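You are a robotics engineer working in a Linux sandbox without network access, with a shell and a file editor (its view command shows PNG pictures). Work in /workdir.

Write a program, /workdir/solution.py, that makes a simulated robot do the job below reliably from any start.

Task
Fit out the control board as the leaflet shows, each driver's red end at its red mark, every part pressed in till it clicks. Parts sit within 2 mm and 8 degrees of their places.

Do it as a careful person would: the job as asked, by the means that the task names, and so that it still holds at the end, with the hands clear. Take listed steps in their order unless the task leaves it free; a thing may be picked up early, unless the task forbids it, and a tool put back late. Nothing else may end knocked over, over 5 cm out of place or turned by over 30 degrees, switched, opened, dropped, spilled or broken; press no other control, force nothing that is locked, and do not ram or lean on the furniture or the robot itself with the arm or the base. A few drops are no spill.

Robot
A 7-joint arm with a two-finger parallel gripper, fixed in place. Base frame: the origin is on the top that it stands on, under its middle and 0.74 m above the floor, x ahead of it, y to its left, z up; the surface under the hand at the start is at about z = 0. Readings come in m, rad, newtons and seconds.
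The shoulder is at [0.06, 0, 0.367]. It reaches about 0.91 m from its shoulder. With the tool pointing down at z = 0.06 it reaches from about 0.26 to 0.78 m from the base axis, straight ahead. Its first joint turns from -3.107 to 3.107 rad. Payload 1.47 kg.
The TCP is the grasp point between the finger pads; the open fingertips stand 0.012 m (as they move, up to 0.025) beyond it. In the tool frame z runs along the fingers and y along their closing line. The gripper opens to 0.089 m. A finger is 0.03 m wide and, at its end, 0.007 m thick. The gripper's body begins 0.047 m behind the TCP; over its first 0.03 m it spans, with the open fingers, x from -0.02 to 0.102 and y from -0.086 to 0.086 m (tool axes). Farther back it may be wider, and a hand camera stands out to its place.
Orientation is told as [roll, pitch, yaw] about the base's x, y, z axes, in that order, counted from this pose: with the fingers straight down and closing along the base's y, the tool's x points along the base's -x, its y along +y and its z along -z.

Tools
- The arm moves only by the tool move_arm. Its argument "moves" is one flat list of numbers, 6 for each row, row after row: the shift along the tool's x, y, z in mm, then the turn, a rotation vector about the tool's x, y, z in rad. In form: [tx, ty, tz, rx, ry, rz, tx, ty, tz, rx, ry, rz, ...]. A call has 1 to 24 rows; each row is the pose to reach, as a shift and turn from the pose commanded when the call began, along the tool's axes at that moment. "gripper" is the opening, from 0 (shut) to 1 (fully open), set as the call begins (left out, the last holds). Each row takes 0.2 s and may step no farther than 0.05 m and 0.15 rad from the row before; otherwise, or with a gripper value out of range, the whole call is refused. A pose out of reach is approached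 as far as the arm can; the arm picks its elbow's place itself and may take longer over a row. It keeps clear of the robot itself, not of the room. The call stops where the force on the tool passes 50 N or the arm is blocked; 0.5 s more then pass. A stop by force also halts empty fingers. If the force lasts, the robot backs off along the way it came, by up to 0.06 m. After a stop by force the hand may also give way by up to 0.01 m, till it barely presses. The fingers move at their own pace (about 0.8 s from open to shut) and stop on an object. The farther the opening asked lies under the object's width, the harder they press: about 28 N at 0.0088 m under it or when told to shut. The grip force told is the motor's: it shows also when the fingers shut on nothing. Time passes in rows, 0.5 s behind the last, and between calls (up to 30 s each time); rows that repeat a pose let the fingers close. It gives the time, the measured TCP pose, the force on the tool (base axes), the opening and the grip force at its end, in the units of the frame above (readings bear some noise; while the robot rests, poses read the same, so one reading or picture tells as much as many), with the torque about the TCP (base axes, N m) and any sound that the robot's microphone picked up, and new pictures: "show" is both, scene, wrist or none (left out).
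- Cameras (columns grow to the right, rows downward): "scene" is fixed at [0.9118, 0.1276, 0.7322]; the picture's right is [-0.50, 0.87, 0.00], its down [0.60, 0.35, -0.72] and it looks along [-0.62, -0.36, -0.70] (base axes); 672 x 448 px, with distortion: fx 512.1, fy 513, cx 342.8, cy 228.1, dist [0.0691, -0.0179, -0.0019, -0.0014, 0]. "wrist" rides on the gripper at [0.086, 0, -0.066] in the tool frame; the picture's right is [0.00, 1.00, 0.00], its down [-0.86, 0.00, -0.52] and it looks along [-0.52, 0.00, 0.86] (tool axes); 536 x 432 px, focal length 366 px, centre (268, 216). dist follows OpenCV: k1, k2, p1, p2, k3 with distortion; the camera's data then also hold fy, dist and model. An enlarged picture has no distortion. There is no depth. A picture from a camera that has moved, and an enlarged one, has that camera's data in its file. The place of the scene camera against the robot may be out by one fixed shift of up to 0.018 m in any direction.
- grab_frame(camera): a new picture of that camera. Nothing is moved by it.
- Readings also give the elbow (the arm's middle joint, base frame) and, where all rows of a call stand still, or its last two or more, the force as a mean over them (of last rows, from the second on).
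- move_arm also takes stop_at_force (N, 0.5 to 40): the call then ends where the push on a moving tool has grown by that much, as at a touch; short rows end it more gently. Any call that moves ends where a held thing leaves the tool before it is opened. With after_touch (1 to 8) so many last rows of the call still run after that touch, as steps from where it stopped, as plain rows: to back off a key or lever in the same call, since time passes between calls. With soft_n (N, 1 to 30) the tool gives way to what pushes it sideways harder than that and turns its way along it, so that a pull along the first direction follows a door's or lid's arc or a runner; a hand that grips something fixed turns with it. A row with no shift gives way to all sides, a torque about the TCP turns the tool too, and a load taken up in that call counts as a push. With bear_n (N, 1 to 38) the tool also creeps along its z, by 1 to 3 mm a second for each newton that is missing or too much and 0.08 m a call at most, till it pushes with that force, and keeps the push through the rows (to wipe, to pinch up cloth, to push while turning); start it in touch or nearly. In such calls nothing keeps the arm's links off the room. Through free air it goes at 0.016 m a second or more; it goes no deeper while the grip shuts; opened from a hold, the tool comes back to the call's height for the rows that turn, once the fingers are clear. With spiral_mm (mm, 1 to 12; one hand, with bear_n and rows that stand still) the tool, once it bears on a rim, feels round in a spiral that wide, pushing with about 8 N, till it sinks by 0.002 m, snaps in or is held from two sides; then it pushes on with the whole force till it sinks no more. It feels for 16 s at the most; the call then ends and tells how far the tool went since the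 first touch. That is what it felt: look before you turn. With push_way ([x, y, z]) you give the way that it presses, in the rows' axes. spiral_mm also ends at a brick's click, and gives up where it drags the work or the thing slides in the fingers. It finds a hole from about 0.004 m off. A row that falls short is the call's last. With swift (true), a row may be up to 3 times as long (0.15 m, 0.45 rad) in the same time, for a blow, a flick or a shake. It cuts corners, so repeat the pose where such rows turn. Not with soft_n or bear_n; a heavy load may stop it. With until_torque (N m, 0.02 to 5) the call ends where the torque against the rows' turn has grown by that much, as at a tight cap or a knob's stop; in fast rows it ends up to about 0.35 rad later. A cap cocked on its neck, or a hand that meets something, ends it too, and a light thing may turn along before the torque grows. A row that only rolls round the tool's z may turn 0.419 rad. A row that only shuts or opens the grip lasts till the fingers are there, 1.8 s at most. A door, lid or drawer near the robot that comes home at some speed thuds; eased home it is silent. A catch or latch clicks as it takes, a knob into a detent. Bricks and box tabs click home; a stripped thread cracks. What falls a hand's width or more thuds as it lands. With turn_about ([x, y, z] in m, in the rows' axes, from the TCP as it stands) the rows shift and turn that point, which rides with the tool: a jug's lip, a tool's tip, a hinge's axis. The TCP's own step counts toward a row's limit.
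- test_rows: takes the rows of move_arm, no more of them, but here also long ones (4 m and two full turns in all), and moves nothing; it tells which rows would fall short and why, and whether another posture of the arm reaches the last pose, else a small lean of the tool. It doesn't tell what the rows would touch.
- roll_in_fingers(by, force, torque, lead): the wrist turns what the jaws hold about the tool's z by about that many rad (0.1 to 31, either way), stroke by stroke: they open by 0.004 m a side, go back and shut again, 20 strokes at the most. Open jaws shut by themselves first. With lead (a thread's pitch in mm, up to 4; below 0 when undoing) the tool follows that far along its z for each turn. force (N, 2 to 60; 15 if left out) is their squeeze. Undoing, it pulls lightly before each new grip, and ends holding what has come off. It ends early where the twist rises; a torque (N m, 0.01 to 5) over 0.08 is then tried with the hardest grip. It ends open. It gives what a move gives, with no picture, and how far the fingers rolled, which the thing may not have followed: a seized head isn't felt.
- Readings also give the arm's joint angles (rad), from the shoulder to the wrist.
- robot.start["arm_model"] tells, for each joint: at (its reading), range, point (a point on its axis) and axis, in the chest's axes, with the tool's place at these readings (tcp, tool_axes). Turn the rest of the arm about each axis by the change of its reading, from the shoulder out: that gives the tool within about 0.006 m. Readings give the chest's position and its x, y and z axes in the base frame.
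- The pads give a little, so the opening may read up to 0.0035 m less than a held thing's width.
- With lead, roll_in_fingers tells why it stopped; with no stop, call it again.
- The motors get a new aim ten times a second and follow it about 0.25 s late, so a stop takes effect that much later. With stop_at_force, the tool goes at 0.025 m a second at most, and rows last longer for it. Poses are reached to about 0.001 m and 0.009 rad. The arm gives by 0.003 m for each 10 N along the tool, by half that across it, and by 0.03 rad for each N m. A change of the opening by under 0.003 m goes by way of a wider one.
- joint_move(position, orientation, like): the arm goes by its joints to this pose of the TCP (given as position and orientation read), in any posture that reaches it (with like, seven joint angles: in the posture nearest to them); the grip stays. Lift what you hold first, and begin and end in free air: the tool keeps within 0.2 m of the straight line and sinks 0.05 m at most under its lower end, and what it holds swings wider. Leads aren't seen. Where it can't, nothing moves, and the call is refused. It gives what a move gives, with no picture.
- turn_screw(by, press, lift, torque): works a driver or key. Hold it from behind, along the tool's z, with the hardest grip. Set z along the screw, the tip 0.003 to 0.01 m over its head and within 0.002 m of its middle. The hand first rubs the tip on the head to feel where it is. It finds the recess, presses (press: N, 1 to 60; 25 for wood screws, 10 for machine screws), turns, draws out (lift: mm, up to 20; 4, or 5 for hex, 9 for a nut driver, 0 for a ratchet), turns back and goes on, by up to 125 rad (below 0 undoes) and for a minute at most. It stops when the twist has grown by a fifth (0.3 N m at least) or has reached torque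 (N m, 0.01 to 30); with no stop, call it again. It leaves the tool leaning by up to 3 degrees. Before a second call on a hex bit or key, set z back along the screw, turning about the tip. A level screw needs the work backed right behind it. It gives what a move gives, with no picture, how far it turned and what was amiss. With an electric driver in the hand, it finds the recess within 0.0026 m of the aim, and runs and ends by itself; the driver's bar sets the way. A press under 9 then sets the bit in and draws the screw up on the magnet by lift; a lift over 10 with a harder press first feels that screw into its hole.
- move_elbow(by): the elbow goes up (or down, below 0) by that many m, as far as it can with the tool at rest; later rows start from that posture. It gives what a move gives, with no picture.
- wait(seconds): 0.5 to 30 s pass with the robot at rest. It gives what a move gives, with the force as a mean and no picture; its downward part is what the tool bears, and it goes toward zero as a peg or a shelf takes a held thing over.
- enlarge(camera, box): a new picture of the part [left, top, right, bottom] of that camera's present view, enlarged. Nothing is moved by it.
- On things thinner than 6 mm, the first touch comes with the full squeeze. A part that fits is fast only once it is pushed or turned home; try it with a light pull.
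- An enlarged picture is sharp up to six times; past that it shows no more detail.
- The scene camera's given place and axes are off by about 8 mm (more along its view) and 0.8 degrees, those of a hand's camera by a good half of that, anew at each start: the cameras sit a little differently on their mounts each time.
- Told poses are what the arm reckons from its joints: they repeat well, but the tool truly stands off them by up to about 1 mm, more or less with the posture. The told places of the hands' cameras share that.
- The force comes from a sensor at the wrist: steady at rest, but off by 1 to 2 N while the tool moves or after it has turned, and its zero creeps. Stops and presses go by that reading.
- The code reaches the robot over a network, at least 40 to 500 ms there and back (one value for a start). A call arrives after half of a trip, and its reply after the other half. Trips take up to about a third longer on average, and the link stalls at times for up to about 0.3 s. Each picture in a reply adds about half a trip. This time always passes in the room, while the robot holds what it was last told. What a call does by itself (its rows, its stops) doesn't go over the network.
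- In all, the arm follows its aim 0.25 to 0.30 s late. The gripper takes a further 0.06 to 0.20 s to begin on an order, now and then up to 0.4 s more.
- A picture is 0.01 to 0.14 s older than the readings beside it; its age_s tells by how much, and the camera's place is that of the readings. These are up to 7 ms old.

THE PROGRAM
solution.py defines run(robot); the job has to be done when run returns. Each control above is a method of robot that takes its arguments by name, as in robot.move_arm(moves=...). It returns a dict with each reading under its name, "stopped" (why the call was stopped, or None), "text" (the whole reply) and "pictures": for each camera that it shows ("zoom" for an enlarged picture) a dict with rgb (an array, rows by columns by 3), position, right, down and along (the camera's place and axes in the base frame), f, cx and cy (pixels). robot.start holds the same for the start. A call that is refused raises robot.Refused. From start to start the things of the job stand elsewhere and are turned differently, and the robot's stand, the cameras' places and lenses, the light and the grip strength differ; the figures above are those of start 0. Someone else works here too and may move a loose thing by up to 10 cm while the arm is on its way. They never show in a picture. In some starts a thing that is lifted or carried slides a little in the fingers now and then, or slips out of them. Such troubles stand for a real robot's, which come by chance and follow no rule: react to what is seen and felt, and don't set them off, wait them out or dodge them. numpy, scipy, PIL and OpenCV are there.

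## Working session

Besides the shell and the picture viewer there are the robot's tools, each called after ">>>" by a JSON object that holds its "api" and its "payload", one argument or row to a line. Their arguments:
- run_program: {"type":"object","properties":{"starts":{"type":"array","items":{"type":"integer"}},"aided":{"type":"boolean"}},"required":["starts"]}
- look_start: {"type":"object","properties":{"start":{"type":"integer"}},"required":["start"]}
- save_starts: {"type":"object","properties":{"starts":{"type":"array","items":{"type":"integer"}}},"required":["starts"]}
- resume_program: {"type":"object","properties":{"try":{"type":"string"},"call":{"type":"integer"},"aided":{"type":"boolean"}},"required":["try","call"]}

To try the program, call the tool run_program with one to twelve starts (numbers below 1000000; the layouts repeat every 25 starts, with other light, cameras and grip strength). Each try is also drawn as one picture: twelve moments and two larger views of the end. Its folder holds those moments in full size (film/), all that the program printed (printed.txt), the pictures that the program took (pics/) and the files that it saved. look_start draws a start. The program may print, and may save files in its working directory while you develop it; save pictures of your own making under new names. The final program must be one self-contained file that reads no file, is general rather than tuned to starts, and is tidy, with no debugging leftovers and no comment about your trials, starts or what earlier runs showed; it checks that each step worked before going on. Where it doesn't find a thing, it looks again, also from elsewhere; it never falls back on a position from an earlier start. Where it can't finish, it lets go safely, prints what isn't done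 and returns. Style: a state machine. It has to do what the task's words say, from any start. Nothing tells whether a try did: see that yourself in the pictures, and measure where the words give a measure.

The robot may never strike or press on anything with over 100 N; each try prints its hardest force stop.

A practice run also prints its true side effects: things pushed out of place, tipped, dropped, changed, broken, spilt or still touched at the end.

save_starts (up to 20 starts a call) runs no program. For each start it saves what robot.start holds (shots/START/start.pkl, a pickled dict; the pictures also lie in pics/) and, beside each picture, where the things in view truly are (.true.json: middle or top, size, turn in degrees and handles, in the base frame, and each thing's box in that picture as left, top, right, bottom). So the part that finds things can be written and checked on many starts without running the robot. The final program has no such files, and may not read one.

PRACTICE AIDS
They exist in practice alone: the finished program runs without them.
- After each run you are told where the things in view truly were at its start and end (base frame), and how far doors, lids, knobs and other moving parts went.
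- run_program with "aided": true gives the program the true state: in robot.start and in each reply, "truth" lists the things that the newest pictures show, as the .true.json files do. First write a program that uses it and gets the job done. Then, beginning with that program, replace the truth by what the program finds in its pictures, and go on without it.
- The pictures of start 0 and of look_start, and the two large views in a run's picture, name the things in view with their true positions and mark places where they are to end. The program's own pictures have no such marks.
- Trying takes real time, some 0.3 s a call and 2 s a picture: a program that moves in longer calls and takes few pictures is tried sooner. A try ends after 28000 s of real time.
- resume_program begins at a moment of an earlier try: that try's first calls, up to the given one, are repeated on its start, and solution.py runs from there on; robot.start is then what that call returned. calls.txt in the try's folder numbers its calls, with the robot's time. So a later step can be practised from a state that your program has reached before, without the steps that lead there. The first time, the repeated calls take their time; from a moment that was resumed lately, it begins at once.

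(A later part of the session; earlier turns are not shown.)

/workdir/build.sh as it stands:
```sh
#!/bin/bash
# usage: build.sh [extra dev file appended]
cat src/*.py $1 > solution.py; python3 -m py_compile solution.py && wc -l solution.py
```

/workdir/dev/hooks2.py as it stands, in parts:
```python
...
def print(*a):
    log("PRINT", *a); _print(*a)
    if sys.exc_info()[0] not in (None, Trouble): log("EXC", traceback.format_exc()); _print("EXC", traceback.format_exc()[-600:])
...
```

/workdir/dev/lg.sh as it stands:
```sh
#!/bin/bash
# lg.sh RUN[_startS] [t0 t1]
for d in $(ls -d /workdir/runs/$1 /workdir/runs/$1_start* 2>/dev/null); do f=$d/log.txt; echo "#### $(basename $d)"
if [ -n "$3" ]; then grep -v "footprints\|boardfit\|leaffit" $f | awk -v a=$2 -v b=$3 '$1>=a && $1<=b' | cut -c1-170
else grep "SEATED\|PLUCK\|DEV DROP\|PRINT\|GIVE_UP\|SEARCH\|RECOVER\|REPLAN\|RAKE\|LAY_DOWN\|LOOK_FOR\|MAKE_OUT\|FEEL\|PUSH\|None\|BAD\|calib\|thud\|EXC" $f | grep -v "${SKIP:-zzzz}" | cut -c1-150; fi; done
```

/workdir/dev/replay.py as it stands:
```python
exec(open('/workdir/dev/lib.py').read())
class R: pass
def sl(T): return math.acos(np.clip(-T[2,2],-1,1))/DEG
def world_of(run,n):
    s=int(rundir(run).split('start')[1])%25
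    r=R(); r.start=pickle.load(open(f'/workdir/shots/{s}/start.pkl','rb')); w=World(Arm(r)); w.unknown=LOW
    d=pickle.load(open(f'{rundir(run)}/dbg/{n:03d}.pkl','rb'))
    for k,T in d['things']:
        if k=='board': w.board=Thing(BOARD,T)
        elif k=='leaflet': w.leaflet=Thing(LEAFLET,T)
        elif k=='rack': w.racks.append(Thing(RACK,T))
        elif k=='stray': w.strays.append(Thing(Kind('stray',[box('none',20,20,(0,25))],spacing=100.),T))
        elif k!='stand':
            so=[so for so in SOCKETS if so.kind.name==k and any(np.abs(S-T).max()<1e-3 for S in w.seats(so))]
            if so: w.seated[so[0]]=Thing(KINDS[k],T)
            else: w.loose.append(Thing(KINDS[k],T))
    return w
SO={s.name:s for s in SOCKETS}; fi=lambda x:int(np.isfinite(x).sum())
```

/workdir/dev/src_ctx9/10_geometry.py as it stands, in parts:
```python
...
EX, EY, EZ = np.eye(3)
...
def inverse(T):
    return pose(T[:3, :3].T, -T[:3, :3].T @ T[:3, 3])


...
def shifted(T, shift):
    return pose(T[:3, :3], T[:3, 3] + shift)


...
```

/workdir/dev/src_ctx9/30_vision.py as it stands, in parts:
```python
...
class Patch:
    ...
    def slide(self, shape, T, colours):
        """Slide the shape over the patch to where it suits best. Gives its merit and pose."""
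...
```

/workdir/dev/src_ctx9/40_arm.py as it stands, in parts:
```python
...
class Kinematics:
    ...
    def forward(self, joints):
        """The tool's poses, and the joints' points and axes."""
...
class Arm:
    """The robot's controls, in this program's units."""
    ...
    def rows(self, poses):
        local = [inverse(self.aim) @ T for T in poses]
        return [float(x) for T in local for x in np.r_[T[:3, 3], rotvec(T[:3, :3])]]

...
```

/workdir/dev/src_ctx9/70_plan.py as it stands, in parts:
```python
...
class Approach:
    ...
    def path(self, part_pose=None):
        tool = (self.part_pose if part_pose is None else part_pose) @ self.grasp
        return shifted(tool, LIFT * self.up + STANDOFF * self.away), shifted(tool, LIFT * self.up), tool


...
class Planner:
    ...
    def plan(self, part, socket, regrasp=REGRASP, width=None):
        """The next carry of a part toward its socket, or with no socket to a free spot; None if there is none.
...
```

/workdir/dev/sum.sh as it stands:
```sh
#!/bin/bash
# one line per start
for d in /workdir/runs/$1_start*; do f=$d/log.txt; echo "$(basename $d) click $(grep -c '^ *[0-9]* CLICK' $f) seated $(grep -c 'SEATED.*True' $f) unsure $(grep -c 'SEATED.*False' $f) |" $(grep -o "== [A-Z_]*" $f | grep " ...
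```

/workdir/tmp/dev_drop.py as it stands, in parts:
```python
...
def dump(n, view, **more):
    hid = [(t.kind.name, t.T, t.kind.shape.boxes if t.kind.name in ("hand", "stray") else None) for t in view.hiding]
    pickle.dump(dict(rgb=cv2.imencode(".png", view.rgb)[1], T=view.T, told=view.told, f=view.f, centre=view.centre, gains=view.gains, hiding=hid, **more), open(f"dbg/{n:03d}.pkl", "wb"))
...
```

```bash
cd /workdir; dev/sum.sh 027; dev/lg.sh 027_start40 | tail -70
```

```text
027_start27 click 12 seated 12 unsure 0 | rake:1 replan:1 bad 0 exc 0 thud 0
027_start29 click 12 seated 12 unsure 0 | look_for_it:2 recover:2 replan:4 bad 0 exc 0 thud 0
027_start31 click 12 seated 12 unsure 0 | lay_down:1 look_for_it:1 pluck:1 rake:1 bad 0 exc 0 thud 0
027_start32 click 12 seated 12 unsure 0 | make_out:1 rake:1 bad 0 exc 0 thud 0
027_start34 click 12 seated 12 unsure 0 | replan:4 bad 0 exc 0 thud 0
027_start38 click 12 seated 12 unsure 0 | replan:2 bad 0 exc 0 thud 0
027_start39 click 12 seated 12 unsure 0 | look_for_it:1 recover:1 replan:5 bad 0 exc 0 thud 0
027_start40 click 12 seated 12 unsure 0 | lay_down:1 look_for_it:1 pluck:1 rake:1 recover:6 replan:4 bad 0 exc 0 thud 0
#### 027_start40
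   25 calib True (452.5 -141.7 -0.5) yaw -44.8 tilt 0.0 [ 3.68 -1.1   3.32 -0.38 -2.81  0.08]
  289 SEATED X pokes 0 carries 1 [-0.02 -0.13 0.44 | 0.1 -0.0 -0.1] True
  329 SEATED Y pokes 0 carries 1 [0.39 -0.01 0.70 | -0.1 -0.2 0.1] True
  374 SEATED Z pokes 0 carries 1 [-0.20 0.08 0.59 | -0.1 0.0 -0.0] True
  426 SEATED E0 pokes 0 carries 1 [-0.14 0.08 0.32 | 0.1 0.0 -0.0] True
  483 SEATED E1 pokes 0 carries 1 [0.31 0.09 0.80 | 0.2 -0.1 -0.1] True
  513 == REPLAN 20 A t443
  548 == REPLAN 20 A t486
  580 SEATED 20 A pokes 0 carries 2 [-0.20 -0.24 -0.05 | 0.1 -0.0 -0.1] True
  586   plan red fuse None 0.7s
  586 == RAKE 10 A t532
  612   plan red fuse None 1.2s
  612 == PLUCK 10 A t568
  614   PLUCK plan red fuse w19.0 slant 36 2.1s
  627 == LAY_DOWN 10 A t596
  642 == LOOK_FOR_IT 10 A t624
  673 == REPLAN 10 A t665
  698 PRINT Trouble: the hand met something on its way.
  698 == RECOVER 10 A t700
  716 PRINT Trouble: the hand met something on its way.
  716 == RECOVER 10 A t726
  736 PRINT Trouble: the hand met something on its way.
  736 == RECOVER 10 A t752
  749 PRINT Trouble: the hand met something on its way.
  749 == RECOVER 10 A t777
  769 PRINT Trouble: the hand met something on its way.
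  769 == RECOVER 10 A t802
  789 PRINT Trouble: the hand met something on its way.
  789 == RECOVER 10 A t829
  812 == REPLAN 10 A t861
  878 SEATED 10 A pokes 0 carries 4 [0.51 0.12 -0.18 | -0.3 0.5 -0.1] True
  922 SEATED HOT END pokes 0 carries 1 [0.13 -0.33 0.16 | 0.1 0.1 -0.1] True
  991 SEATED FAN pokes 0 carries 2 [0.02 0.12 -0.05 | -0.2 -0.3 0.2] True
 1086 SEATED 24 V IN pokes 0 carries 3 [-0.10 -0.03 -0.09 | 0.0 0.1 -0.1] True
 1157 SEATED RELAY pokes 0 carries 2 [0.28 0.07 -0.02 | 0.1 -0.1 -0.1] True
 1189 SEATED USB pokes 0 carries 1 [-0.13 -0.13 1.11 | 0.4 -0.6 0.1] True
 1190 PRINT All parts are fitted.
```

```bash
cd /workdir; dev/lg.sh 027_start40 640 815 | grep -v "fingers\|LAG" | cut -c1-175
```

```text
#### 027_start40
  642 == LOOK_FOR_IT 10 A t624
  648   #123 id red fuse mid [ 392.9 -337.     2.2] yaw 136 tilt 87 q 0.89 s 0.88 (free 0.90 0.89 low -1.6) rest d 329 3.2s
  648 #124 scan: loose 6 racks 4 strays 8
  652 #125 scan: loose 6 racks 4 strays 8
  652 == INSPECT 10 A t634
  656   #126 id red fuse mid [ 392.6 -337.6    2.1] yaw -44 tilt 87 q 0.89 s 0.90 (free 0.90 0.91 low -0.9) rest d 168 2.3s
  656 #127 scan: loose 6 racks 4 strays 8
  658   plan red fuse w19.0 slant 4>4 final False to [404. 115.  17.] grip [-6.1  0.  26. ] 2.0s
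  658 == REACH 10 A t638
  661   refit #128 q 0.92 s 0.94 [0.17 0.19 -0.38 | 0.2 -0.2 0.0]
  663   refit #129 q 0.87 s 0.91 [-0.16 -0.22 -0.06 | 0.0 -0.1 0.1]
  666 == BRING 10 A t657
  667   grip #130 q 0.84 s 0.86  change [-0.78 -0.25 0.66 | 0.0 0.0 0.0] w 18.9 
  673   grip #131 q 0.44 s 0.89  change [-0.42 0.00 0.43 | -0.1 -0.5 0.0] w 18.9 
  673 == REPLAN 10 A t665
  677   plan red fuse w19.0 slant -1>4 final False to [404. 115.  17.] grip [-7.1 -0.2 27.2] 4.3s
  677 == BRING 10 A t665
  679   grip #132 q 0.44 s 0.92  change [-0.24 0.00 0.23 | 0.1 -0.3 -0.1] w 18.9 
  680   grip #133 q 0.45 s 0.87  change [-0.03 0.00 0.04 | -0.0 0.1 0.1] w 18.9 
  680 == SET_DOWN 10 A t670
  684    ! t677 [395.3 116.   42.2] F [ 0.   0.  -0.1] stopped in row 12: force
  685 == INSPECT 10 A t681
  691   #134 id red fuse mid [399.4 115.6  17.1] yaw 85 tilt 87 q 0.85 s 0.86 (free 0.88 0.90 low 13.6) rest d 166 3.2s
  691 #135 scan: loose 6 racks 4 strays 8
  691   plan red fuse w19.0 slant 72>15 final True to [ 407. -105.   20.] grip [-7.4  0.  33.1] 0.7s
  691 == REACH 10 A t684
  697   refit #136 q 0.89 s 0.89 [0.11 -0.11 -1.04 | 0.1 -0.6 0.1]
  698 PRINT Trouble: the hand met something on its way.
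  698 == RECOVER 10 A t700
  699 == INSPECT 10 A t702
  707   #137 id red fuse mid [399.5 115.2  17.1] yaw 85 tilt 87 q 0.86 s 0.85 (free 0.90 0.92 low 13.1) rest d 168 2.5s
  707 #138 scan: loose 6 racks 4 strays 8
  709   plan red fuse w19.0 slant 72>15 final True to [ 407. -105.   20.] grip [-7.4  0.  33.1] 2.0s
  709 == REACH 10 A t710
  715   refit #139 q 0.90 s 0.89 [0.30 0.57 -1.08 | 0.1 -0.2 -0.0]
  716 PRINT Trouble: the hand met something on its way.
  716 == RECOVER 10 A t726
  717 == INSPECT 10 A t728
  726   #140 id red fuse mid [399.6 115.4  17.1] yaw 85 tilt 87 q 0.86 s 0.86 (free 0.90 0.92 low 13.4) rest d 168 4.8s
  726 #141 scan: loose 6 racks 4 strays 8
  729   plan red fuse w19.0 slant 72>15 final True to [ 407. -105.   20.] grip [-7.4  0.  33.1] 3.0s
  729 == REACH 10 A t736
  734   refit #142 q 0.90 s 0.90 [0.03 0.15 -1.22 | 0.2 -0.8 0.0]
  736 PRINT Trouble: the hand met something on its way.
  736 == RECOVER 10 A t752
  737 == INSPECT 10 A t755
  743   #143 id red fuse mid [399.6 115.4  17.1] yaw -95 tilt 87 q 0.87 s 0.86 (free 0.90 0.93 low 13.3) rest d 168 2.2s
  743 #144 scan: loose 6 racks 4 strays 8
  744   plan red fuse w19.0 slant 72>15 final True to [ 407. -105.   20.] grip [-7.4  0.  33.1] 1.2s
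  744 == REACH 10 A t762
  748   refit #145 q 0.89 s 0.89 [0.09 0.21 -1.14 | 0.2 -0.6 -0.0]
  749 PRINT Trouble: the hand met something on its way.
  749 == RECOVER 10 A t777
  750 == INSPECT 10 A t779
  760   #146 id red fuse mid [399.4 115.3  17.1] yaw -95 tilt 87 q 0.86 s 0.85 (free 0.90 0.92 low 13.0) rest d 167 5.1s
  760 #147 scan: loose 6 racks 4 strays 8
  763   plan red fuse w19.0 slant 72>15 final True to [ 407. -105.   20.] grip [-7.4  0.  33.1] 3.3s
  763 == REACH 10 A t787
  767   refit #148 q 0.89 s 0.88 [0.11 0.34 -1.08 | 0.2 -0.5 -0.0]
  769 PRINT Trouble: the hand met something on its way.
  769 == RECOVER 10 A t802
  770 == INSPECT 10 A t805
  778   #149 id red fuse mid [399.5 115.3  17.1] yaw -95 tilt 87 q 0.86 s 0.86 (free 0.90 0.92 low 13.2) rest d 168 4.9s
  779 #150 scan: loose 6 racks 4 strays 8
  782   plan red fuse w19.0 slant 72>15 final True to [ 407. -105.   20.] grip [-7.4  0.  33.1] 3.4s
  782 == REACH 10 A t812
  787   refit #151 q 0.90 s 0.90 [0.21 0.48 -1.11 | 0.3 -0.6 -0.0]
  789 PRINT Trouble: the hand met something on its way.
  789 == RECOVER 10 A t829
  790 == INSPECT 10 A t831
  797   #152 id red fuse mid [399.5 115.2  17.1] yaw 85 tilt 87 q 0.85 s 0.84 (free 0.90 0.92 low 13.0) rest d 167 2.4s
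  797 #153 scan: loose 6 racks 4 strays 8
  800   plan red fuse w19.0 slant 27>27 final False to [295. -55.  17.] grip [-5.3  0.  27. ] 2.7s
  800 == REACH 10 A t839
  805   refit #154 q 0.92 s 0.85 [0.47 0.21 -0.99 | 0.0 0.0 -0.3]
  807   refit #155 q 0.44 s 0.86 [0.46 -0.12 0.09 | -0.1 -0.0 0.6]
  812 == BRING 10 A t861
  812   grip #156 q 0.50 s 0.99  change [-0.62 0.00 -1.11 | 0.5 -0.3 -0.5] w 19.2 
  812 == REPLAN 10 A t861
```

```bash
cd /workdir; cat src/70_plan.py
```

```text
# ----------------------------------------------------------------------------
# Planning: how to hold a part, and where to set it down for a new hold.
# ----------------------------------------------------------------------------

SPARE = 7.0               # the fingers open this much wider than a part
LIFT, STANDOFF = 15.0, 35.0   # a part is raised by the first, then taken away by the second
REGRASP = 2.0             # the cost of setting a part down on the way


class Grasps:
    """Many ways to hold a kind of part: the tool's poses in the part's frame, the openings, the costs.
    Grasps with the same orientation share a stance."""

    DEPTHS, SIDEWAYS = (0.35, 0.5, 0.62, 0.72, 0.8, 0.87, 1.05), (0, -5, 5, -9, 9, -13, 13)

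    def __init__(self, kind):
        body, angles, rows = kind.solid.with_berth(0), np.arange(-24, 24) * 7.5 * DEG, []
        shares = np.linspace(-0.96, 0.96, 25)
        for (index, axis, cost), sign, k in itertools.product(kind.handles, (1, -1), range(len(angles))):
            half, closing, side = body.half[index], sign * np.eye(3)[axis], np.eye(3)[1 - axis]
            along = math.sin(angles[k]) * side - math.cos(angles[k]) * EZ
            R, width = np.column_stack([np.cross(closing, along), closing, along]), 2 * half[axis]
            x, _, z = (((shares[:, None, None] * side + shares[:, None] * EZ) * half).reshape(-1, 3) @ R).T
            for share, sideways in itertools.product(self.DEPTHS, self.SIDEWAYS):
                depth = (2 * share - 1) * (np.abs(along) @ half)
                pinched = x[(np.abs(x - sideways) < 15) & (z < depth) & (z > depth - 36)]
                area = 4 * half[1 - axis] * half[2] * len(pinched) / len(x)
                if area > 18:
                    T = pose(R, body.middle[index] + R @ (sideways, 0, depth - fingertip(width)))
                    rows.append((T, width, cost + 40 / area + 0.04 * abs(pinched.mean() - sideways),
                                 4 * k + 2 * axis + (sign > 0)))
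        self.poses, self.width, self.cost, self.stance = map(np.array, zip(*rows))
        fits = self.room(np.eye(4), body, np.ones(len(rows), bool), wider=2.4) > 1.0
        self.poses, self.width, self.cost, self.stance = (x[fits] for x in (self.poses, self.width, self.cost, self.stance))
        self.slack = np.zeros(len(self.poses))   # how far each may cut into the berths

    def plus(self, grasp, width):
        """These grasps and, as the last, the one in which a part is being held."""
        more = copy.copy(self)
        more.poses = np.concatenate([self.poses, grasp[None]])
        more.width, more.cost = np.append(self.width, width), np.append(self.cost, 0)
        more.stance, more.slack = np.append(self.stance, self.stance.max() + 1), np.append(self.slack, 0.6)
        return more

    def room(self, T, obstacles, among, wider=0.0, sweep=0.0):
        """The room round the hand in each grasp of a part at T."""
        room, obstacles = np.full(len(self.poses), -1.0), obstacles.near(T[:3, 3], 270)
        for width in np.unique(self.width[among]):
            chosen = among & (self.width == width)
            room[chosen] = hand(width + wider, sweep).solid.clearance(T @ self.poses[chosen], obstacles)
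        return room

    def crowding(self, T, obstacles, among):
        """What each grasp of a part at T costs for its slant and for want of room."""
        slant = np.arccos(np.clip(-self.poses[:, :3, 2] @ T[2, :3], -1, 1))
        room = self.room(T, obstacles, among & (slant < 76 * DEG), sweep=SPARE) + self.slack
        return np.where(room > 0, 0.8 * (1 - room / 3) ** 2 + 0.5 * slant ** 2, np.inf)


@functools.lru_cache(maxsize=None)
def grasps_of(kind):
    return Grasps(kind)


class Place:
    """A pose that a part may have, and what each grasp costs there. A goal ends the plan.
    A part that is let go in a tipped pose falls back into its rest."""

    def __init__(self, T, costs, toll=0.0, goal=False, checked=True):
        self.T, self.costs, self.toll, self.goal, self.checked, self.rest = T, costs, toll, goal, checked, None


class Approach:
    """The way of the tool to a part: from far, by near, to the grasp."""

    def __init__(self, part_pose, grasp, up, away, joints):
        self.part_pose, self.grasp, self.up, self.away, self.joints = part_pose, grasp, up, away, joints

    def path(self, part_pose=None):
        tool = (self.part_pose if part_pose is None else part_pose) @ self.grasp
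        return shifted(tool, LIFT * self.up + STANDOFF * self.away), shifted(tool, LIFT * self.up), tool


class Carry:
    """One carry of a part: the width at which it is held, the approaches for taking and for leaving it
    (None if it is just to be laid down), and whether it ends in the socket."""

    def __init__(self, width, taking, leaving, final):
        self.width, self.taking, self.leaving, self.final = width, taking, leaving, final


class Planner:
    def __init__(self, world):
        self.world, self.failures = world, []   # poses of the tool in which something went wrong

    def plan(self, part, socket, regrasp=REGRASP, width=None):
        """The next carry of a part toward its socket, or with no socket to a free spot; None if there is none.
        A part that is in the hand comes with the width at which it is held."""
        world, kind = self.world, part.kind
        grasps, obstacles = grasps_of(kind), world.obstacles(part)
        if width:
            grasps = grasps.plus(inverse(part.grip), width)
            start = Place(None, np.r_[np.full(len(grasps.cost) - 1, np.inf), 0])
        else:
            start = Place(part.T, self.rate(grasps, part.T, obstacles))
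        places = [self.seat(grasps, T, obstacles) for T in world.seats(socket)] if socket else []
        direct = min(((start.costs + grasps.cost + p.costs).min() for p in places), default=np.inf)
        for widen in (0, 1, 2)[int(direct > start.costs.min() + regrasp + 2):1 + 2 * np.isfinite(start.costs).any()]:
            if widen == 1:
                places += self.stations(part, grasps, obstacles, regrasp, goal=not socket)
            if widen == 2:
                places += self.tipped(part.kind, grasps, places, obstacles)
            while chain := self.cheapest(grasps, start, places):
                approaches = self.checked(kind, grasps, chain, obstacles)
                if approaches:
                    return Carry(grasps.width[chain[0][1]], *approaches[:2], bool(socket) and len(chain) == 2)
        return None

    def covering(self, socket, part):
        """Another thing that lies in the way into a socket, if there is one."""
        way = np.array([shifted(self.world.seats(socket)[0], z * EZ) for z in (socket.kind.foot, LIFT, 2 * LIFT, 0)])
        return next((other for other in self.world.loose + self.world.strays if other is not part
                     and socket.kind.solid.clearance(way, other.kind.solid.at(other.T)).min() < 0), None)

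    def neighbours(self, part, socket):
        """Other loose parts close to this one or to its socket, the nearest first."""
        places = [part.middle] + ([self.world.seats(socket)[0][:3, 3]] if socket else [])
        distances = {other: np.linalg.norm(other.middle - places, axis=1).min() for other in self.world.loose}
        return sorted((other for other in distances if other is not part and distances[other] < 45), key=distances.get)

    def checked(self, kind, grasps, chain, obstacles):
        """The approaches along a chain. If one is wanting, the costs are put right and None is given."""
        approaches = []
        for place, g in chain:
            if not place.checked:
                place.costs, place.checked = self.rate(grasps, place.T, obstacles), True
                return None
            in_hand = place.T is None
            approaches.append(None if in_hand else self.approach(kind.solid, place.T, grasps.poses[g], grasps.width[g], obstacles))
            if not in_hand and approaches[-1] is None:
                alike = np.linalg.norm(grasps.poses[:, :3, 3] - grasps.poses[g, :3, 3], axis=1) < 12
                place.costs[alike & (grasps.stance == grasps.stance[g])] = np.inf
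                return None
        return approaches

    @staticmethod
    def cheapest(grasps, start, places):
        """The cheapest chain of up to four carries from the start to a goal, as (place, grasp) for each
        taking and leaving; None if there is none."""
        if not places:
            return None
        tolls, goals = np.array([p.toll for p in places]), np.array([p.goal for p in places])
        leaving, taking = np.float32([p.costs for p in places]), np.float32([(p.rest or p).costs for p in places])
        levels = [np.where(goals, tolls, np.inf)]   # the cost from each place on, with so many carries left
        for _ in range(3):
            holding = grasps.cost + (leaving + levels[-1][:, None]).min(0)
            levels.append(tolls + np.where(goals, 0, (taking + holding).min(1)))
        chain, here = [], start
        while not here.goal:
            total = leaving + levels.pop()[:, None] + here.costs + grasps.cost
            k, g = np.unravel_index(total.argmin(), total.shape)
            if not np.isfinite(total[k, g]):
                return None
            chain += [(here, g), (places[k], g)]
            here = places[k].rest or places[k]
        return chain

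    def rate(self, grasps, T, obstacles, among=True):
        costs = grasps.crowding(T, obstacles, among)
        for tool in self.failures:
            if np.linalg.norm(tool[:3, 3] - T[:3, 3]) < 60:
                likeness_of_turn = np.einsum("nij,ij->n", grasps.poses[:, :3, :3], T[:3, :3].T @ tool[:3, :3])
                costs += 1.2 * (likeness_of_turn > 1 + 2 * math.cos(20 * DEG))
        return self.with_reach(grasps, [T], costs, obstacles)[0]

    def with_reach(self, grasps, poses, costs, obstacles):
        """The costs of the grasps at each of the poses, with the awkwardness of the arm added."""
        order = np.argsort(costs)[:np.isfinite(costs).sum()]
        stances, first = np.unique(grasps.stance[order], return_index=True)
        awkward = np.full((len(poses), grasps.stance.max() + 1), np.inf)
        if len(stances):
            tools = np.concatenate([T @ grasps.poses[order[first]] for T in poses])
            awkward[:, stances] = self.world.postures(tools, obstacles)[1].reshape(len(poses), -1)
        return costs + awkward[:, grasps.stance]

    def seat(self, grasps, T, obstacles):
        """The socket as a goal. Upright grasps are liked, and those that leave the camera a view of it."""
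        lean = np.arccos(np.clip(-grasps.poses[:, 2, 2], -1, 1))
        rays = unit((T @ grasps.poses @ CAMERA)[:, :3, 3] - T[:3, 3])
        sightlines = T[:3, 3] + 4 * EZ + np.array([18, 28, 38])[:, None, None] * rays
        hidden = obstacles.near(T[:3, 3], 60).distances(sightlines).min((0, 2)) < 0
        costs = self.rate(grasps, T, obstacles, lean < 50 * DEG) + 2 * (lean / (20 * DEG)) ** 2 + 0.5 * hidden
        return Place(T, costs, goal=True)

    def stations(self, part, grasps, obstacles, toll, goal):
        """Where the part could be set down: on free spots of the table, or flat over a rack's corner."""
        spots, places = self.free_spots(part), []
        groups = [([flat_pose(*spot[:2], yaw) @ rest for spot in spots for yaw in np.arange(8) * math.pi / 4],
                   TABLE, 0.1 / steady) for rest, steady in part.kind.rests if steady > 7 * DEG]
        if self.world.racks and not goal:
            corners = [rack.T @ flat_pose(x * RACK.shape.high[0], y * RACK.shape.high[1], math.atan2(y, x), RACK_TOP)
                       for rack in self.world.racks for x in (-1, 1) for y in (-1, 1)]
            support = Solid.joined([TABLE, RACK.solid.at(self.world.racks[0].T)])
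            groups += [([T @ perch for T in corners], support, 0.2) for perch in part.kind.perches]
        for poses, support, risk in groups:
            rough = self.with_reach(grasps, poses, grasps.crowding(poses[0], support, True) + 0.1, obstacles)
            places += [Place(T, costs, toll + risk, goal, False) for T, costs in zip(poses, rough)]
        others = self.world.obstacles(part, *self.world.racks)
        return [p for p in places if np.isfinite(p.costs).any() and others.distances(p.T[:3, 3] + 30 * EZ).min() > 25]

    def tipped(self, kind, grasps, stations, obstacles):
        """More stations: those on the table, with the part tipped no farther than it falls back from."""
        places = []
        for (rest, steady), axis in itertools.product(kind.rests, (EX, -EX, EY, -EY)):
            level = [p for p in stations if p.toll and np.allclose(p.T[2], rest[2])]
            if level and steady > 15 * DEG and abs(rest[2, :3] @ axis) < 0.3:
                tip = pose(turn(axis * min(0.62 * steady, 20 * DEG)))
                poses = [shifted(p.T @ tip, -EZ * kind.lowest(p.T @ tip)) for p in level]
                rough = self.with_reach(grasps, poses, grasps.crowding(poses[0], TABLE, True) + 0.1, obstacles)
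                for station, T, costs in zip(level, poses, rough):
                    places.append(Place(T, costs, station.toll + 0.3, station.goal, False))
                    places[-1].rest = station
        return places

    def openness(self, spots, part):
        """How well spots on the table suit a part: by the room round them, and by being within easy reach."""
        world = self.world
        room = Solid.joined([t.kind.solid.at(t.T) for t in world.things(part)]).distances(spots + 10 * EZ).min(-1)
        radius = np.linalg.norm((spots - world.arm.kinematics.points[0])[..., :2], axis=-1)
        return np.minimum(room, 110) - 0.4 * np.maximum(np.abs(radius - 460) - 60, 0) - world.outside(spots, 60)

    def free_spots(self, part):
        """Two open spots on the table, well apart."""
        board, ((x0, y0), (x1, y1)) = self.world.board, WORK_AREA
        spots = apply(board.T, [(x, y, 0) for x in range(x0, x1, 15) for y in range(y0, y1, 15)])
        merit = self.openness(spots, part) - 0.03 * np.linalg.norm(spots - board.middle, axis=1)
        first = spots[merit.argmax()]
        return first, spots[np.where(np.linalg.norm(spots - first, axis=1) > 170, merit, -np.inf).argmax()]

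    def approach(self, load, T, grasp, width, obstacles, up=EZ):
        """A free way to and from a grasp, for the hand and its load: straight from above, or else along the fingers."""
        world, tool, empty = self.world, T @ grasp, hand(width, SPARE).solid
        laden = Solid.joined([empty, load.at(inverse(grasp))])
        (joints,), (awkward,) = world.postures(tool[None], obstacles)
        rising = np.array([shifted(tool, share * LIFT * up) for share in (0.25, 0.5, 0.75)])
        if not np.isfinite(awkward) or empty.clearance(rising, obstacles).min() <= 0:
            return None
        for away in (EZ, -tool[:3, 2], unit(-tool[:3, 2] * [1, 1, 0.3])):
            leaving = np.array([shifted(tool, LIFT * up + share * STANDOFF * away) for share in np.linspace(0, 1, 6)])
            postures, awkward = world.arm.kinematics.inverse(leaving, near=joints)
            room = laden.clearance(leaving, obstacles, 8.0)
            if np.isfinite(awkward).all() and room.min() > 0 and room[-1] > 6 and world.arm_clearance(postures, obstacles).min() > 3:
                return Approach(T, grasp, up, away, postures[-1])
        return None

    def grounded(self, part):
        """A part's pose, raised to the table or the board if it was seen to be below that."""
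        floor = PCB_TOP if over(self.world.board, part.middle, -8) and part.middle[2] > PCB_TOP else 0
        return shifted(part.T, EZ * max(floor - part.kind.lowest(part.T), 0))

    def pinches(self, kind, T, choices, obstacles):
        """Rough pinches of a part at T, for choices of (yaw, lean, pitch, sideways, depth): the tool's poses, the
        widths, the costs and the room. Small bites cost more, and so do tapering ones and those in which the pads
        do not bear on faces, or not opposite each other."""
        middle, R = apply(T, kind.shape.middle), Rotation.from_euler("ZXY", choices[:, :3]).as_matrix() @ FINGERS_DOWN
        x, y, z = np.moveaxis(np.float32((apply(T, kind.skin) - middle) @ R), 2, 0)
        askew = 1 - np.abs(R[:, :, 1] @ T[:3, :3]).max(1)
        sideways, tips = np.float32(choices[:, 3]), np.float32(choices[:, 4] + z.min(1))
        inside = np.minimum(15 - np.abs(x - sideways[:, None]), tips[:, None] - z)
        ends, core = (np.array([np.where(inside > rim, y, 99).min(1), np.where(inside > rim, y, -99).max(1)])
                      for rim in (-0.7, 1.0))
        bearing = np.float32((inside > -0.7) & (np.abs(y - ends[..., None]) < 1.0))
        skew = np.hypot(*(np.subtract(*(bearing * c).sum(2) / np.maximum(bearing.sum(2), 1)) for c in (x, z)))
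        widths, taper = np.maximum(ends[1] - ends[0], 1).round(), np.abs(ends - core).sum(0)
        costs = (10 / np.sqrt(1 + (inside > 0).sum(1)) + 0.6 * taper + 4 * skew / widths + 5 * askew
                 + 9 * (widths < 4) + 0.5 * choices[:, 2] ** 2 + 4 * choices[:, 1] ** 2)
        places = np.c_[sideways, ends.mean(0), tips - [fingertip(width) for width in widths]]
        poses, room = np.array([pose(a, middle + a @ b) for a, b in zip(R, places)]), np.full(len(R), -99.0)
        for width in np.unique(widths[costs < 6]):
            chosen = (widths == width) & (costs < 6)
            room[chosen] = hand(width, SPARE).solid.clearance(poses[chosen], obstacles)
        for tool in self.failures:
            costs += 1.2 * (np.linalg.norm((poses - tool)[:, :3] * [40, 40, 40, 1], axis=(1, 2)) < 20)
        return poses, widths, costs + np.maximum(1.5 - room, 0) * np.where(room > 0, 0.5, 1.5), room

    def pluck(self, part):
        """A carry that only gets a part out of a tight place, pinched at whatever stands out; None if there is none.
        The pinch is found by trying many at random, and then ever closer round the best."""
        world, random, found = self.world, np.random.default_rng(len(self.failures)), []
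        T, obstacles = self.grounded(part), world.obstacles(part)
        nearby = obstacles.near(part.middle, 270)
        choices = random.uniform((0, -0.3, -0.8, -22, 2), (2 * math.pi, 0.3, 1.1, 22, 20), (16000, 5))
        for spread in (1.0, 0.7, 0.5, 0.35, 0.25, 0.15, 0):
            batches = (self.pinches(part.kind, T, batch, nearby) for batch in np.array_split(choices, 32))
            poses, widths, costs, room = (np.concatenate(x) for x in zip(*batches))
            good = np.argsort(costs)[:800]
            costs = costs[good] + 0.3 * world.postures(poses[good], obstacles)[1]
            found.append((poses[good], widths[good], costs, room[good]))
            best = choices[good[np.argsort(costs)[:150]]].repeat(16, 0)
            choices = best + spread * random.normal(size=best.shape) * (0.15, 0.06, 0.12, 2.5, 2.0)
        poses, widths, costs, room = (np.concatenate(x) for x in zip(*found))
        costs[room < -0.3], load = np.inf, part.kind.solid.with_berth(-2)
        for _ in range(40):
            k = costs.argmin()
            if costs[k] > 7:
                break
            for up in (EZ, -poses[k, :3, 2]):
                if taking := self.approach(load, T, inverse(T) @ poses[k], widths[k], obstacles, up):
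                    return Carry(widths[k], taking, None, False)
            costs[np.linalg.norm((poses - poses[k])[:, :3, :3], axis=(1, 2)) < 0.25] = np.inf
        return None

    def strokes(self, part):
        """Pushes that take a part toward open ground, the best first: (direction, length, gain)."""
        others, body = self.world.obstacles(part), part.kind.solid.with_berth(0)
        lengths, found = np.arange(0, 131, 10.0), []
        for angle in np.arange(24) * 15 * DEG:
            way = turn(EZ * angle) @ EX
            room = body.clearance(np.array([shifted(part.T, 2 * EZ + s * way) for s in lengths]), others)
            free = np.minimum.accumulate(room) > min(room[0], 1.0) - 0.4
            merit = self.openness(part.middle * [1, 1, 0] + lengths[:, None] * way, part)
            gain = np.where(free & (lengths > 15), merit - merit[0] - 0.05 * lengths, -np.inf)
            if np.isfinite(gain).any():
                found.append((way, lengths[gain.argmax()], gain.max()))
        return sorted(found, key=lambda stroke: -stroke[2])

    def rake(self, part):
        """A push of the shut fingers against a part that cannot be grasped where it lies: the tool's poses
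        above the start, at the start and at the end, and the posture for the first. None if there is none."""
        world, shut = self.world, hand(0)
        others, every = (world.obstacles(*without).near(part.middle, 400) for without in ([part], []))
        corners = shut.shape.corners.reshape(-1, 3)
        foot = part.middle * [1, 1, 0] + EZ * (max(part.kind.lowest(part.T), 0) + 1.2)
        starts, costs = [], []   # for a push along x
        for roll, pitch, side in itertools.product((0, -15, 15, -25, 25, -33, 33, -42, 42), (0, -12, 12, -25, 25), (-1, 1)):
            R = turn(EX * pitch * DEG) @ turn(EY * roll * DEG) @ turn(EZ * side * math.pi / 2) @ FINGERS_DOWN
            points = corners @ R.T
            low = points[points[:, 2] < points[:, 2].min() + 3]
            edge = np.array([low[:, 0].max(), (low[:, 1].min() + low[:, 1].max()) / 2, low[:, 2].min()])
            for aside, back in itertools.product((0, -5, 5, -10, 10), (9, 12, 15, 18, 22, 28, 36)):
                starts.append(pose(R, np.array([-back, aside, 0]) - edge))
                costs.append(abs(roll) / 40 + abs(pitch) / 12 + abs(aside) / (4 if pitch else 8) + back / 30)
        for way, length, _ in self.strokes(part):
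            poses, cost = flat_pose(*foot[:2], heading(way), foot[2]) @ np.array(starts), np.array(costs)
            for tool in self.failures:
                cost[np.linalg.norm(poses[:, :3, 3] - tool[:3, 3], axis=1) < 8] = np.inf
            stroke = (length + 8) * way
            for shift in [z * EZ for z in (0, 10, 25, 50)] + [share * stroke for share in np.linspace(0.1, 1, 10)]:
                poses, cost = poses[np.isfinite(cost)], cost[np.isfinite(cost)]
                obstacles = others if shift @ way > 0 else every
                cost[shut.solid.clearance(pose(position=shift) @ poses, obstacles) < 0.3] = np.inf
            best = np.argsort(cost)[:np.isfinite(cost).sum()]
            best = best[np.unique(poses[best, :3, :3].round(3), axis=0, return_index=True)[1]]
            if len(best):
                paths = np.stack([pose(position=shift) @ poses[best] for shift in (50 * EZ, 0 * EZ, stroke)], 1)
                joints, awkward = world.postures(paths.reshape(-1, 4, 4), others)
                total = cost[best] + awkward.reshape(-1, 3).max(1)
                if np.isfinite(total).any():
                    return paths[total.argmin()], joints[3 * total.argmin()]
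        return None
```

```bash
cd /workdir; cat src/40_arm.py src/50_world.py; grep -n "" runs/027_start40/calls.txt | awk -F'[ :]+' '{print}' | sed -n '1,3p' | cut -c1-200; grep -n " 69[0-9]\.\| 70[0-2]\." runs/027_start40/calls.txt | cut -c1-200
```

```text
# ----------------------------------------------------------------------------
# The arm.
# ----------------------------------------------------------------------------

FINGERS_DOWN = np.diag([-1.0, 1.0, -1.0])
CAMERA_TILT = 0.544
CAMERA = pose(np.column_stack([EY, (-math.cos(CAMERA_TILT), 0, -math.sin(CAMERA_TILT)),
                               (-math.sin(CAMERA_TILT), 0, math.cos(CAMERA_TILT))]), (86.2, 0, -65.1))
WIDEST = 88.9
GIVE = 0.3   # mm that the arm yields for each N along the tool


class Kinematics:
    """Joint angles to poses and back, for many at once."""

    LEVER = 200.0   # mm that count as much as one rad
    LINK_BALLS = ((2, 4, 75.0, 1), (4, 5, 56.0, 6), (5, 7, 50.0, 2))   # from joint, to joint, radius, count

    def __init__(self, start):
        model = start["arm_model"]
        chest = pose(np.array(start["chest axes"]).T, 1000 * np.array(start["chest position"]))
        self.rest, self.limits = np.array(model["at"]), np.array(model["range"]).T + [[0.15], [-0.15]]
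        self.limits[0, 3], self.limits[1, 3] = 0.62, self.limits[1, 3] + 0.05
        self.axes = unit(np.array(model["axis"]) @ chest[:3, :3].T)
        self.points = apply(chest, 1000 * np.array(model["point"]))
        self.tool = chest @ pose(np.array(model["tool_axes"]).T, 1000 * np.array(model["tcp"]))
        self.tool[:3, :3] = turn(rotvec(self.tool[:3, :3]))

    def forward(self, joints):
        """The tool's poses, and the joints' points and axes."""
        R, t, points, axes = np.eye(3), np.zeros((len(joints), 3)), [], []
        for axis, point, angle in zip(self.axes, self.points, (joints - self.rest).T):
            K = np.cross(np.eye(3), axis)
            points.append(R @ point + t)
            R = R @ (np.eye(3) + np.sin(angle)[:, None, None] * K + (1 - np.cos(angle))[:, None, None] * (K @ K))
            t = points[-1] - R @ point
            axes.append(R @ axis)
        poses = np.tile(np.eye(4), (len(joints), 1, 1))
        poses[:, :3, :3], poses[:, :3, 3] = R, t
        return poses @ self.tool, np.stack(points, 1), np.stack(axes, 1)

    def balls(self, joints):
        """Balls that cover the elbow, the forearm and the wrist: their middles and radii."""
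        points = self.forward(joints)[1]
        middles = [points[:, a - 1] + share * (points[:, b - 1] - points[:, a - 1])
                   for a, b, _, count in self.LINK_BALLS for share in np.arange(1, count + 1) / count]
        return np.stack(middles, 1), np.concatenate([[radius] * count for _, _, radius, count in self.LINK_BALLS])

    def inverse(self, goals, near=None):
        """Joint angles for the goals, with the elbow up or else near a given posture, and how
        awkward each is (infinite if it is out of reach)."""
        joints = np.zeros((len(goals), 7))
        if near is None:
            wrist = goals[:, :3, 3] - 240 * goals[:, :3, 2] - self.points[0]
            joints[:] = (0, 0.4, 0, 1.8, 0, 0.9, 0)
            joints[:, 0] = np.arctan2(wrist[:, 1], wrist[:, 0])
            miss = rotvec(goals[:, :3, :3].transpose(0, 2, 1) @ self.forward(joints)[0][:, :3, :3])
            joints[:, 6] = wrap(-miss[:, 2])
            liked, liking = np.zeros(7), np.array([0, 0, 60, 0, 8, 0, 0])
        else:
            joints[:] = liked = near
            liking = np.full(7, 10)
        for step in range(28):
            poses, points, axes = self.forward(joints)
            miss = np.c_[goals[:, :3, 3] - poses[:, :3, 3],
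                         self.LEVER * rotvec(goals[:, :3, :3] @ poses[:, :3, :3].transpose(0, 2, 1))]
            jacobian = np.concatenate([np.cross(axes, poses[:, None, :3, 3] - points), self.LEVER * axes], 2)
            beyond = joints - np.clip(joints, *self.limits)
            if near is None and step < 14:
                joints[:, 6], beyond[:, 6] = wrap(joints[:, 6]), 0
            barrier, damping = 3000.0 * (beyond != 0), 4000.0 * 0.7 ** step + 20
            normal = jacobian @ jacobian.transpose(0, 2, 1) + np.eye(7) * (liking + barrier + damping)[:, None]
            pull = (jacobian @ miss[..., None])[..., 0] - liking * (joints - liked) - barrier * beyond
            change = np.linalg.solve(normal, pull[..., None])[..., 0]
            joints += change / np.maximum(np.abs(change).max(1, keepdims=True) / 0.5, 1)
        ease = np.linalg.svd(jacobian, compute_uv=False)[:, -1]
        awkward = np.abs(joints[:, 2]) + 0.2 * np.abs(joints[:, 4]) + 15 / np.maximum(ease, 1)
        reached = (np.linalg.norm(miss, axis=1) < 1.5) & (np.abs(beyond).max(1) < 0.05) & (ease > 10)
        return joints, np.where(reached, awkward, np.inf)


class Trouble(Exception):
    """A step did not work."""


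class Arm:
    """The robot's controls, in this program's units."""

    def __init__(self, robot):
        self.robot, self.kinematics = robot, Kinematics(robot.start)
        self.clicks = 0        # how many have been heard
        self.note(robot.start)
        self.aim = self.tool   # the commanded pose
        self.asked = WIDEST    # the commanded opening

    def note(self, reply):
        R = Rotation.from_euler("xyz", reply["orientation"]).as_matrix() @ FINGERS_DOWN
        self.tool = pose(R, 1000 * np.array(reply["position"]))
        self.joints, self.opening = np.array(reply["joint angles"]), 1000 * reply["gripper_width"]
        self.force, self.stopped, self.text = np.array(reply["ft_force"]), reply["stopped"], reply["text"]
        self.laden = self.opening > 2 and reply["gripper_force"] > 1.5   # the fingers press on something
        self.clicks += bool(re.search(r"heard:.*(snap|click)", self.text))

    def rows(self, poses):
        local = [inverse(self.aim) @ T for T in poses]
        return [float(x) for T in local for x in np.r_[T[:3, 3], rotvec(T[:3, :3])]]

    def slide(self, *goals, step=20.0, **options):
        """Go through the goals in straight lines, step mm to a row. Tells whether it got there."""
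        path = [self.aim]
        for goal in goals:
            start, twist = path[-1], difference(goal, path[-1])
            count = math.ceil(max(np.linalg.norm(twist[:3]) / step, np.linalg.norm(twist[3:]) / 0.08, 1e-3))
            path += [nudged(start, twist * (k + 1) / count) for k in range(count)]
        for first in range(1, len(path), 24):
            piece = path[first:first + 24]
            self.note(self.robot.move_arm(moves=self.rows(piece), **options))
            if self.stopped:
                self.aim = self.reached_on(path[first - 1:first + 24])
                return False
            self.aim = piece[-1]
        if np.linalg.norm(self.aim[:3, 3] - self.tool[:3, 3]) > 3 + 1.5 * GIVE * np.linalg.norm(self.force):
            self.aim = self.tool
            return False
        return True

    def reached_on(self, path):
        """The place on a path that the tool has come to."""
        fine = [nudged(a, difference(b, a) * share) for a, b in zip(path, path[1:]) for share in np.linspace(0, 1, 11)]
        nearest = min(fine, key=lambda T: np.linalg.norm(T[:3, 3] - self.tool[:3, 3]))
        return nearest if np.linalg.norm(nearest[:3, 3] - self.tool[:3, 3]) < 2.5 else self.tool

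    def swing(self, goal, joints):
        """Go by the joints. Tells whether the robot took the order."""
        angles = Rotation.from_matrix(goal[:3, :3] @ FINGERS_DOWN).as_euler("xyz")
        try:
            self.note(self.robot.joint_move(position=(goal[:3, 3] / 1000).tolist(), orientation=angles.tolist(),
                                            like=joints.tolist()))
        except self.robot.Refused:
            return False
        self.aim = self.tool if self.stopped else goal
        if self.stopped or np.linalg.norm(goal[:3, 3] - self.tool[:3, 3]) > 6:
            raise Trouble(f"the arm did not get through ({self.stopped})")
        return True

    def grip(self, opening):
        if abs(opening - self.asked) > 0.5:
            self.asked = min(opening, WIDEST)
            self.note(self.robot.move_arm(moves=[0.0] * 18, gripper=self.asked / WIDEST))
            for _ in range(3):
                before = self.opening
                if abs(before - self.asked) < 1.0:
                    break
                self.rest()
                if abs(self.opening - before) < 0.5:
                    break

    def rest(self):
        self.note(self.robot.wait(seconds=0.5))

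# ----------------------------------------------------------------------------
# What is known of the bench, and moving through it.
# ----------------------------------------------------------------------------

TALL, LOW = 280.0, 42.0   # nothing on the bench is higher than the first, no loose thing higher than the second
SWEEPS = np.array([700, 700, 500, 500, 250, 250, 110])   # how far, at most, one rad of each joint moves the hand


class Thing:
    def __init__(self, kind, T):
        self.kind, self.T = kind, T

    @property
    def middle(self):
        return apply(self.T, self.kind.shape.middle)


class World:
    def __init__(self, arm):
        self.arm, self.stand = arm, Thing(STAND, np.eye(4))
        self.board = self.leaflet = None
        self.racks, self.loose, self.strays = [], [], []
        self.seated = {}       # socket: part
        self.held = None       # a part; its grip is its pose in the tool's frame, its play the doubt along y
        self.unknown = TALL    # below this height there may be things that have not been seen

    def things(self, *without):
        every = [self.stand, self.board, self.leaflet, *self.racks, *self.loose, *self.strays, *self.seated.values()]
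        return [t for t in every if t is not None and t not in without]

    def obstacles(self, *without, floor=0.0):
        solids = [t.kind.solid.at(t.T) for t in self.things(*without)]
        solids.append(Solid.of([box("none", 4000, 4000, (-100, floor))], 0.3))
        if self.board:
            solids.append(FENCE.solid.at(self.board.T))
        return Solid.joined(solids)

    def outside(self, points, rim=0):
        """How far points lie outside of the work area; with a rim, outside of its inner part."""
        local = apply(inverse(self.board.T), points)[..., :2]
        return np.linalg.norm(local - np.clip(local, *(WORK_AREA + [[rim], [-rim]])), axis=-1)

    def seats(self, socket):
        """The poses that a part may have in a socket."""
        return [self.board.T @ socket.seat @ flat_pose(0, 0, yaw) for yaw in (0, math.pi)[:1 + socket.kind.symmetric]]

    def hand(self):
        """The hand as it is now, with what it holds."""
        solids = [hand(round(self.arm.opening)).solid]
        return Solid.joined(solids + ([self.held.kind.solid.at(self.held.grip)] if self.held else []))

    def arm_clearance(self, joints, obstacles):
        middles, radii = self.arm.kinematics.balls(joints)
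        return (obstacles.distances(middles).min(2) - radii).min(1)

    def postures(self, poses, obstacles):
        """Joint angles for the poses and how awkward they are; infinitely so where the arm has no room."""
        joints, awkward = self.arm.kinematics.inverse(poses)
        return joints, np.where(self.arm_clearance(joints, obstacles) > 5, awkward, np.inf)

    def room(self, joints, moving, obstacles):
        """The room that the arm and the hand have in each of the postures."""
        poses = self.arm.kinematics.forward(joints)[0]
        return np.minimum(moving.clearance(poses, obstacles, 15.0), self.arm_clearance(joints, obstacles))

    def passable(self, start, end, moving, obstacles):
        """Whether there is room on the way from one posture to another; less will do near the ends."""
        joints = np.linspace(start, end, min(int(np.abs(end - start) @ SWEEPS / 12) + 3, 160))
        room, places = self.room(joints, moving, obstacles), self.arm.kinematics.forward(joints)[0][:, :3, 3]
        way = np.r_[0, np.linalg.norm(np.diff(places, axis=0), axis=1).cumsum()]
        return (room > np.minimum(12, np.minimum(room[0] + 0.1 * way, room[-1] + 0.1 * (way[-1] - way))) - 1).all()

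    def aloft(self, joints):
        """This posture, and postures ever higher above it and nearer to the middle of the arm's reach."""
        kinematics, found = self.arm.kinematics, [joints]
        T = kinematics.forward(joints[None])[0][0]
        radial = (T[:3, 3] - kinematics.points[0]) * [1, 1, 0]
        inward = unit(radial) * np.clip(np.linalg.norm(radial), 330, 500) - radial
        upright, top = rotvec(aligning(T[:3, 2], -EZ)), max(380 - T[2, 3], 190)
        for rise, share, alike in ((40, 0, True), (90, 0, True), (90, 0.3, True), (top, 0.2, True), (180, 0.6, True),
                                   (top, 1, True), (180, 0.6, False), (top, 1, False)):
            goal = nudged(T, np.r_[rise * EZ + share * inward, share * upright])
            (higher,), (awkward,) = kinematics.inverse(goal[None], near=found[-1] if alike else None)
            if np.isfinite(awkward):
                found.append(higher)
        return found

    def route(self, end):
        """The shortest free way to a posture, as a list of postures; None if there is none."""
        start, moving, obstacles = self.arm.joints, self.hand(), self.obstacles(floor=self.unknown)
        if self.passable(start, end, moving, obstacles):
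            return [end]
        stops = [start, end]
        for joints in (start, end):
            rungs = np.array(self.aloft(joints))
            room = self.room(rungs, moving, obstacles)
            stops += list(rungs[1:][room[1:] > min(room[0], 8) - 1])
        lengths = np.abs(np.array(stops)[:, None] - stops) @ SWEEPS + 150
        free = functools.lru_cache(maxsize=None)(lambda a, b: self.passable(stops[a], stops[b], moving, obstacles))
        while (onward := dijkstra(lengths, indices=1, return_predecessors=True)[1])[0] >= 0:
            a, way = 0, []
            while a != 1 and free(a, onward[a]):
                a = onward[a]
                way.append(stops[a])
            if a == 1:
                return way
            lengths[onward[a], a] = np.inf
        return None

    def travel(self, goal, joints):
        """Take the tool to a pose, in the given posture. Tells whether a way was found."""
        way = self.route(joints)
        return way is not None and all(self.swing(q, goal if q is way[-1] else None) for q in way)

    def swing(self, joints, goal=None, splits=2):
        arm = self.arm
        if arm.swing(arm.kinematics.forward(joints[None])[0][0] if goal is None else goal, joints):
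            return True
        return splits > 0 and self.swing((arm.joints + joints) / 2, None, splits - 1) and self.swing(joints, goal, splits - 1)
1:1 1.2 s move_arm
2:2 4.2 s joint_move
3:3 4.7 s grab_frame
356:356 690.5 s move_arm
357:357 692.4 s joint_move
358:358 695.9 s joint_move
359:359 696.2 s enlarge
360:360 698.6 s move_arm
361:361 699.7 s move_arm
362:362 701.2 s wait
363:363 702.4 s move_arm
```

```bash
cd /workdir; export OMP_NUM_THREADS=1 OPENBLAS_NUM_THREADS=1; cat > tmp/g.py <<'EOF'
exec(open('/workdir/dev/replay.py').read())
w=world_of('027_start40',135)
P=Planner(w); part=[p for p in w.loose if p.kind.name=='red fuse'][0]
c=P.plan(part,SO['10 A'],4)
far,near,tool=c.taking.path()
print(far,tool,c.taking.joints, w.arm.kinematics.limits)
print(w.arm.kinematics.inverse(np.array([far,near,tool]),near=c.taking.joints))
print(w.arm.kinematics.forward(w.arm.kinematics.inverse(np.array([tool]),near=c.taking.joints)[0])[1])
pickle.dump((far,near,tool),open('tmp/way.pkl','wb'))
EOF
python3 tmp/g.py; sed -n 340,362p runs/027_start40/calls.txt
```

```text
[[  0.31  -0.09   0.94 373.38]
 [ -0.03  -1.    -0.09 118.02]
 [  0.95   0.    -0.32  84.44]
 [  0.     0.     0.     1.  ]] [[  0.31  -0.09   0.94 373.38]
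 [ -0.03  -1.    -0.09 118.02]
 [  0.95   0.    -0.32  34.44]
 [  0.     0.     0.     1.  ]] [ 1.16  0.59 -0.14  2.82 -2.1   1.3  -2.86] [[-2.9  -1.87 -2.9   0.62 -2.9  -1.51 -2.9 ]
 [ 2.9   1.91  2.9   3.06  2.9   2.96  2.9 ]]
(array([[ 1.16,  0.59, -0.14,  2.82, -2.1 ,  1.3 , -2.86],
       [ 1.15,  0.77, -0.11,  2.73, -2.09,  1.34, -2.78],
       [ 1.15,  0.84, -0.1 ,  2.69, -2.09,  1.35, -2.75]]), array([0.74, 0.7 , 0.68]))
[[[ 60.1    0.09 367.  ]
  [ 60.1    0.09 367.  ]
  [149.16 198.28 563.64]
  [168.32 228.09 524.96]
  [165.16 166.65 179.18]
  [165.16 166.65 179.18]
  [231.89 131.37  81.79]]]
340 657.3 s move_arm
341 657.7 s enlarge
342 659.4 s joint_move
343 665.0 s joint_move
344 665.4 s enlarge
345 668.3 s enlarge
346 669.7 s joint_move
347 670.2 s enlarge
348 673.6 s move_arm
349 676.8 s move_arm
350 678.7 s move_arm
351 680.8 s move_arm
352 682.7 s move_arm
353 684.2 s joint_move
354 684.6 s grab_frame
355 685.4 s enlarge
356 690.5 s move_arm
357 692.4 s joint_move
358 695.9 s joint_move
359 696.2 s enlarge
360 698.6 s move_arm
361 699.7 s move_arm
362 701.2 s wait
```

```bash
cd /workdir; cat > tmp/x.py <<'EOF'
def run(robot):
    arm = Arm(robot)
    print(arm.tool.round(2), arm.joints)
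    goals = [shifted(arm.aim, -k * 5 * EZ) for k in range(1, 11)]
    r = robot.test_rows(moves=arm.rows(goals)); print({k: v for k, v in r.items() if k != "pictures"})
    r = robot.test_rows(moves=arm.rows(goals[:2])); print({k: v for k, v in r.items() if k != "pictures"})
    print(arm.slide(goals[-1], step=5.0, stop_at_force=4.0), arm.text)
EOF
./build.sh tmp/x.py
```

```text
2341 solution.py
```

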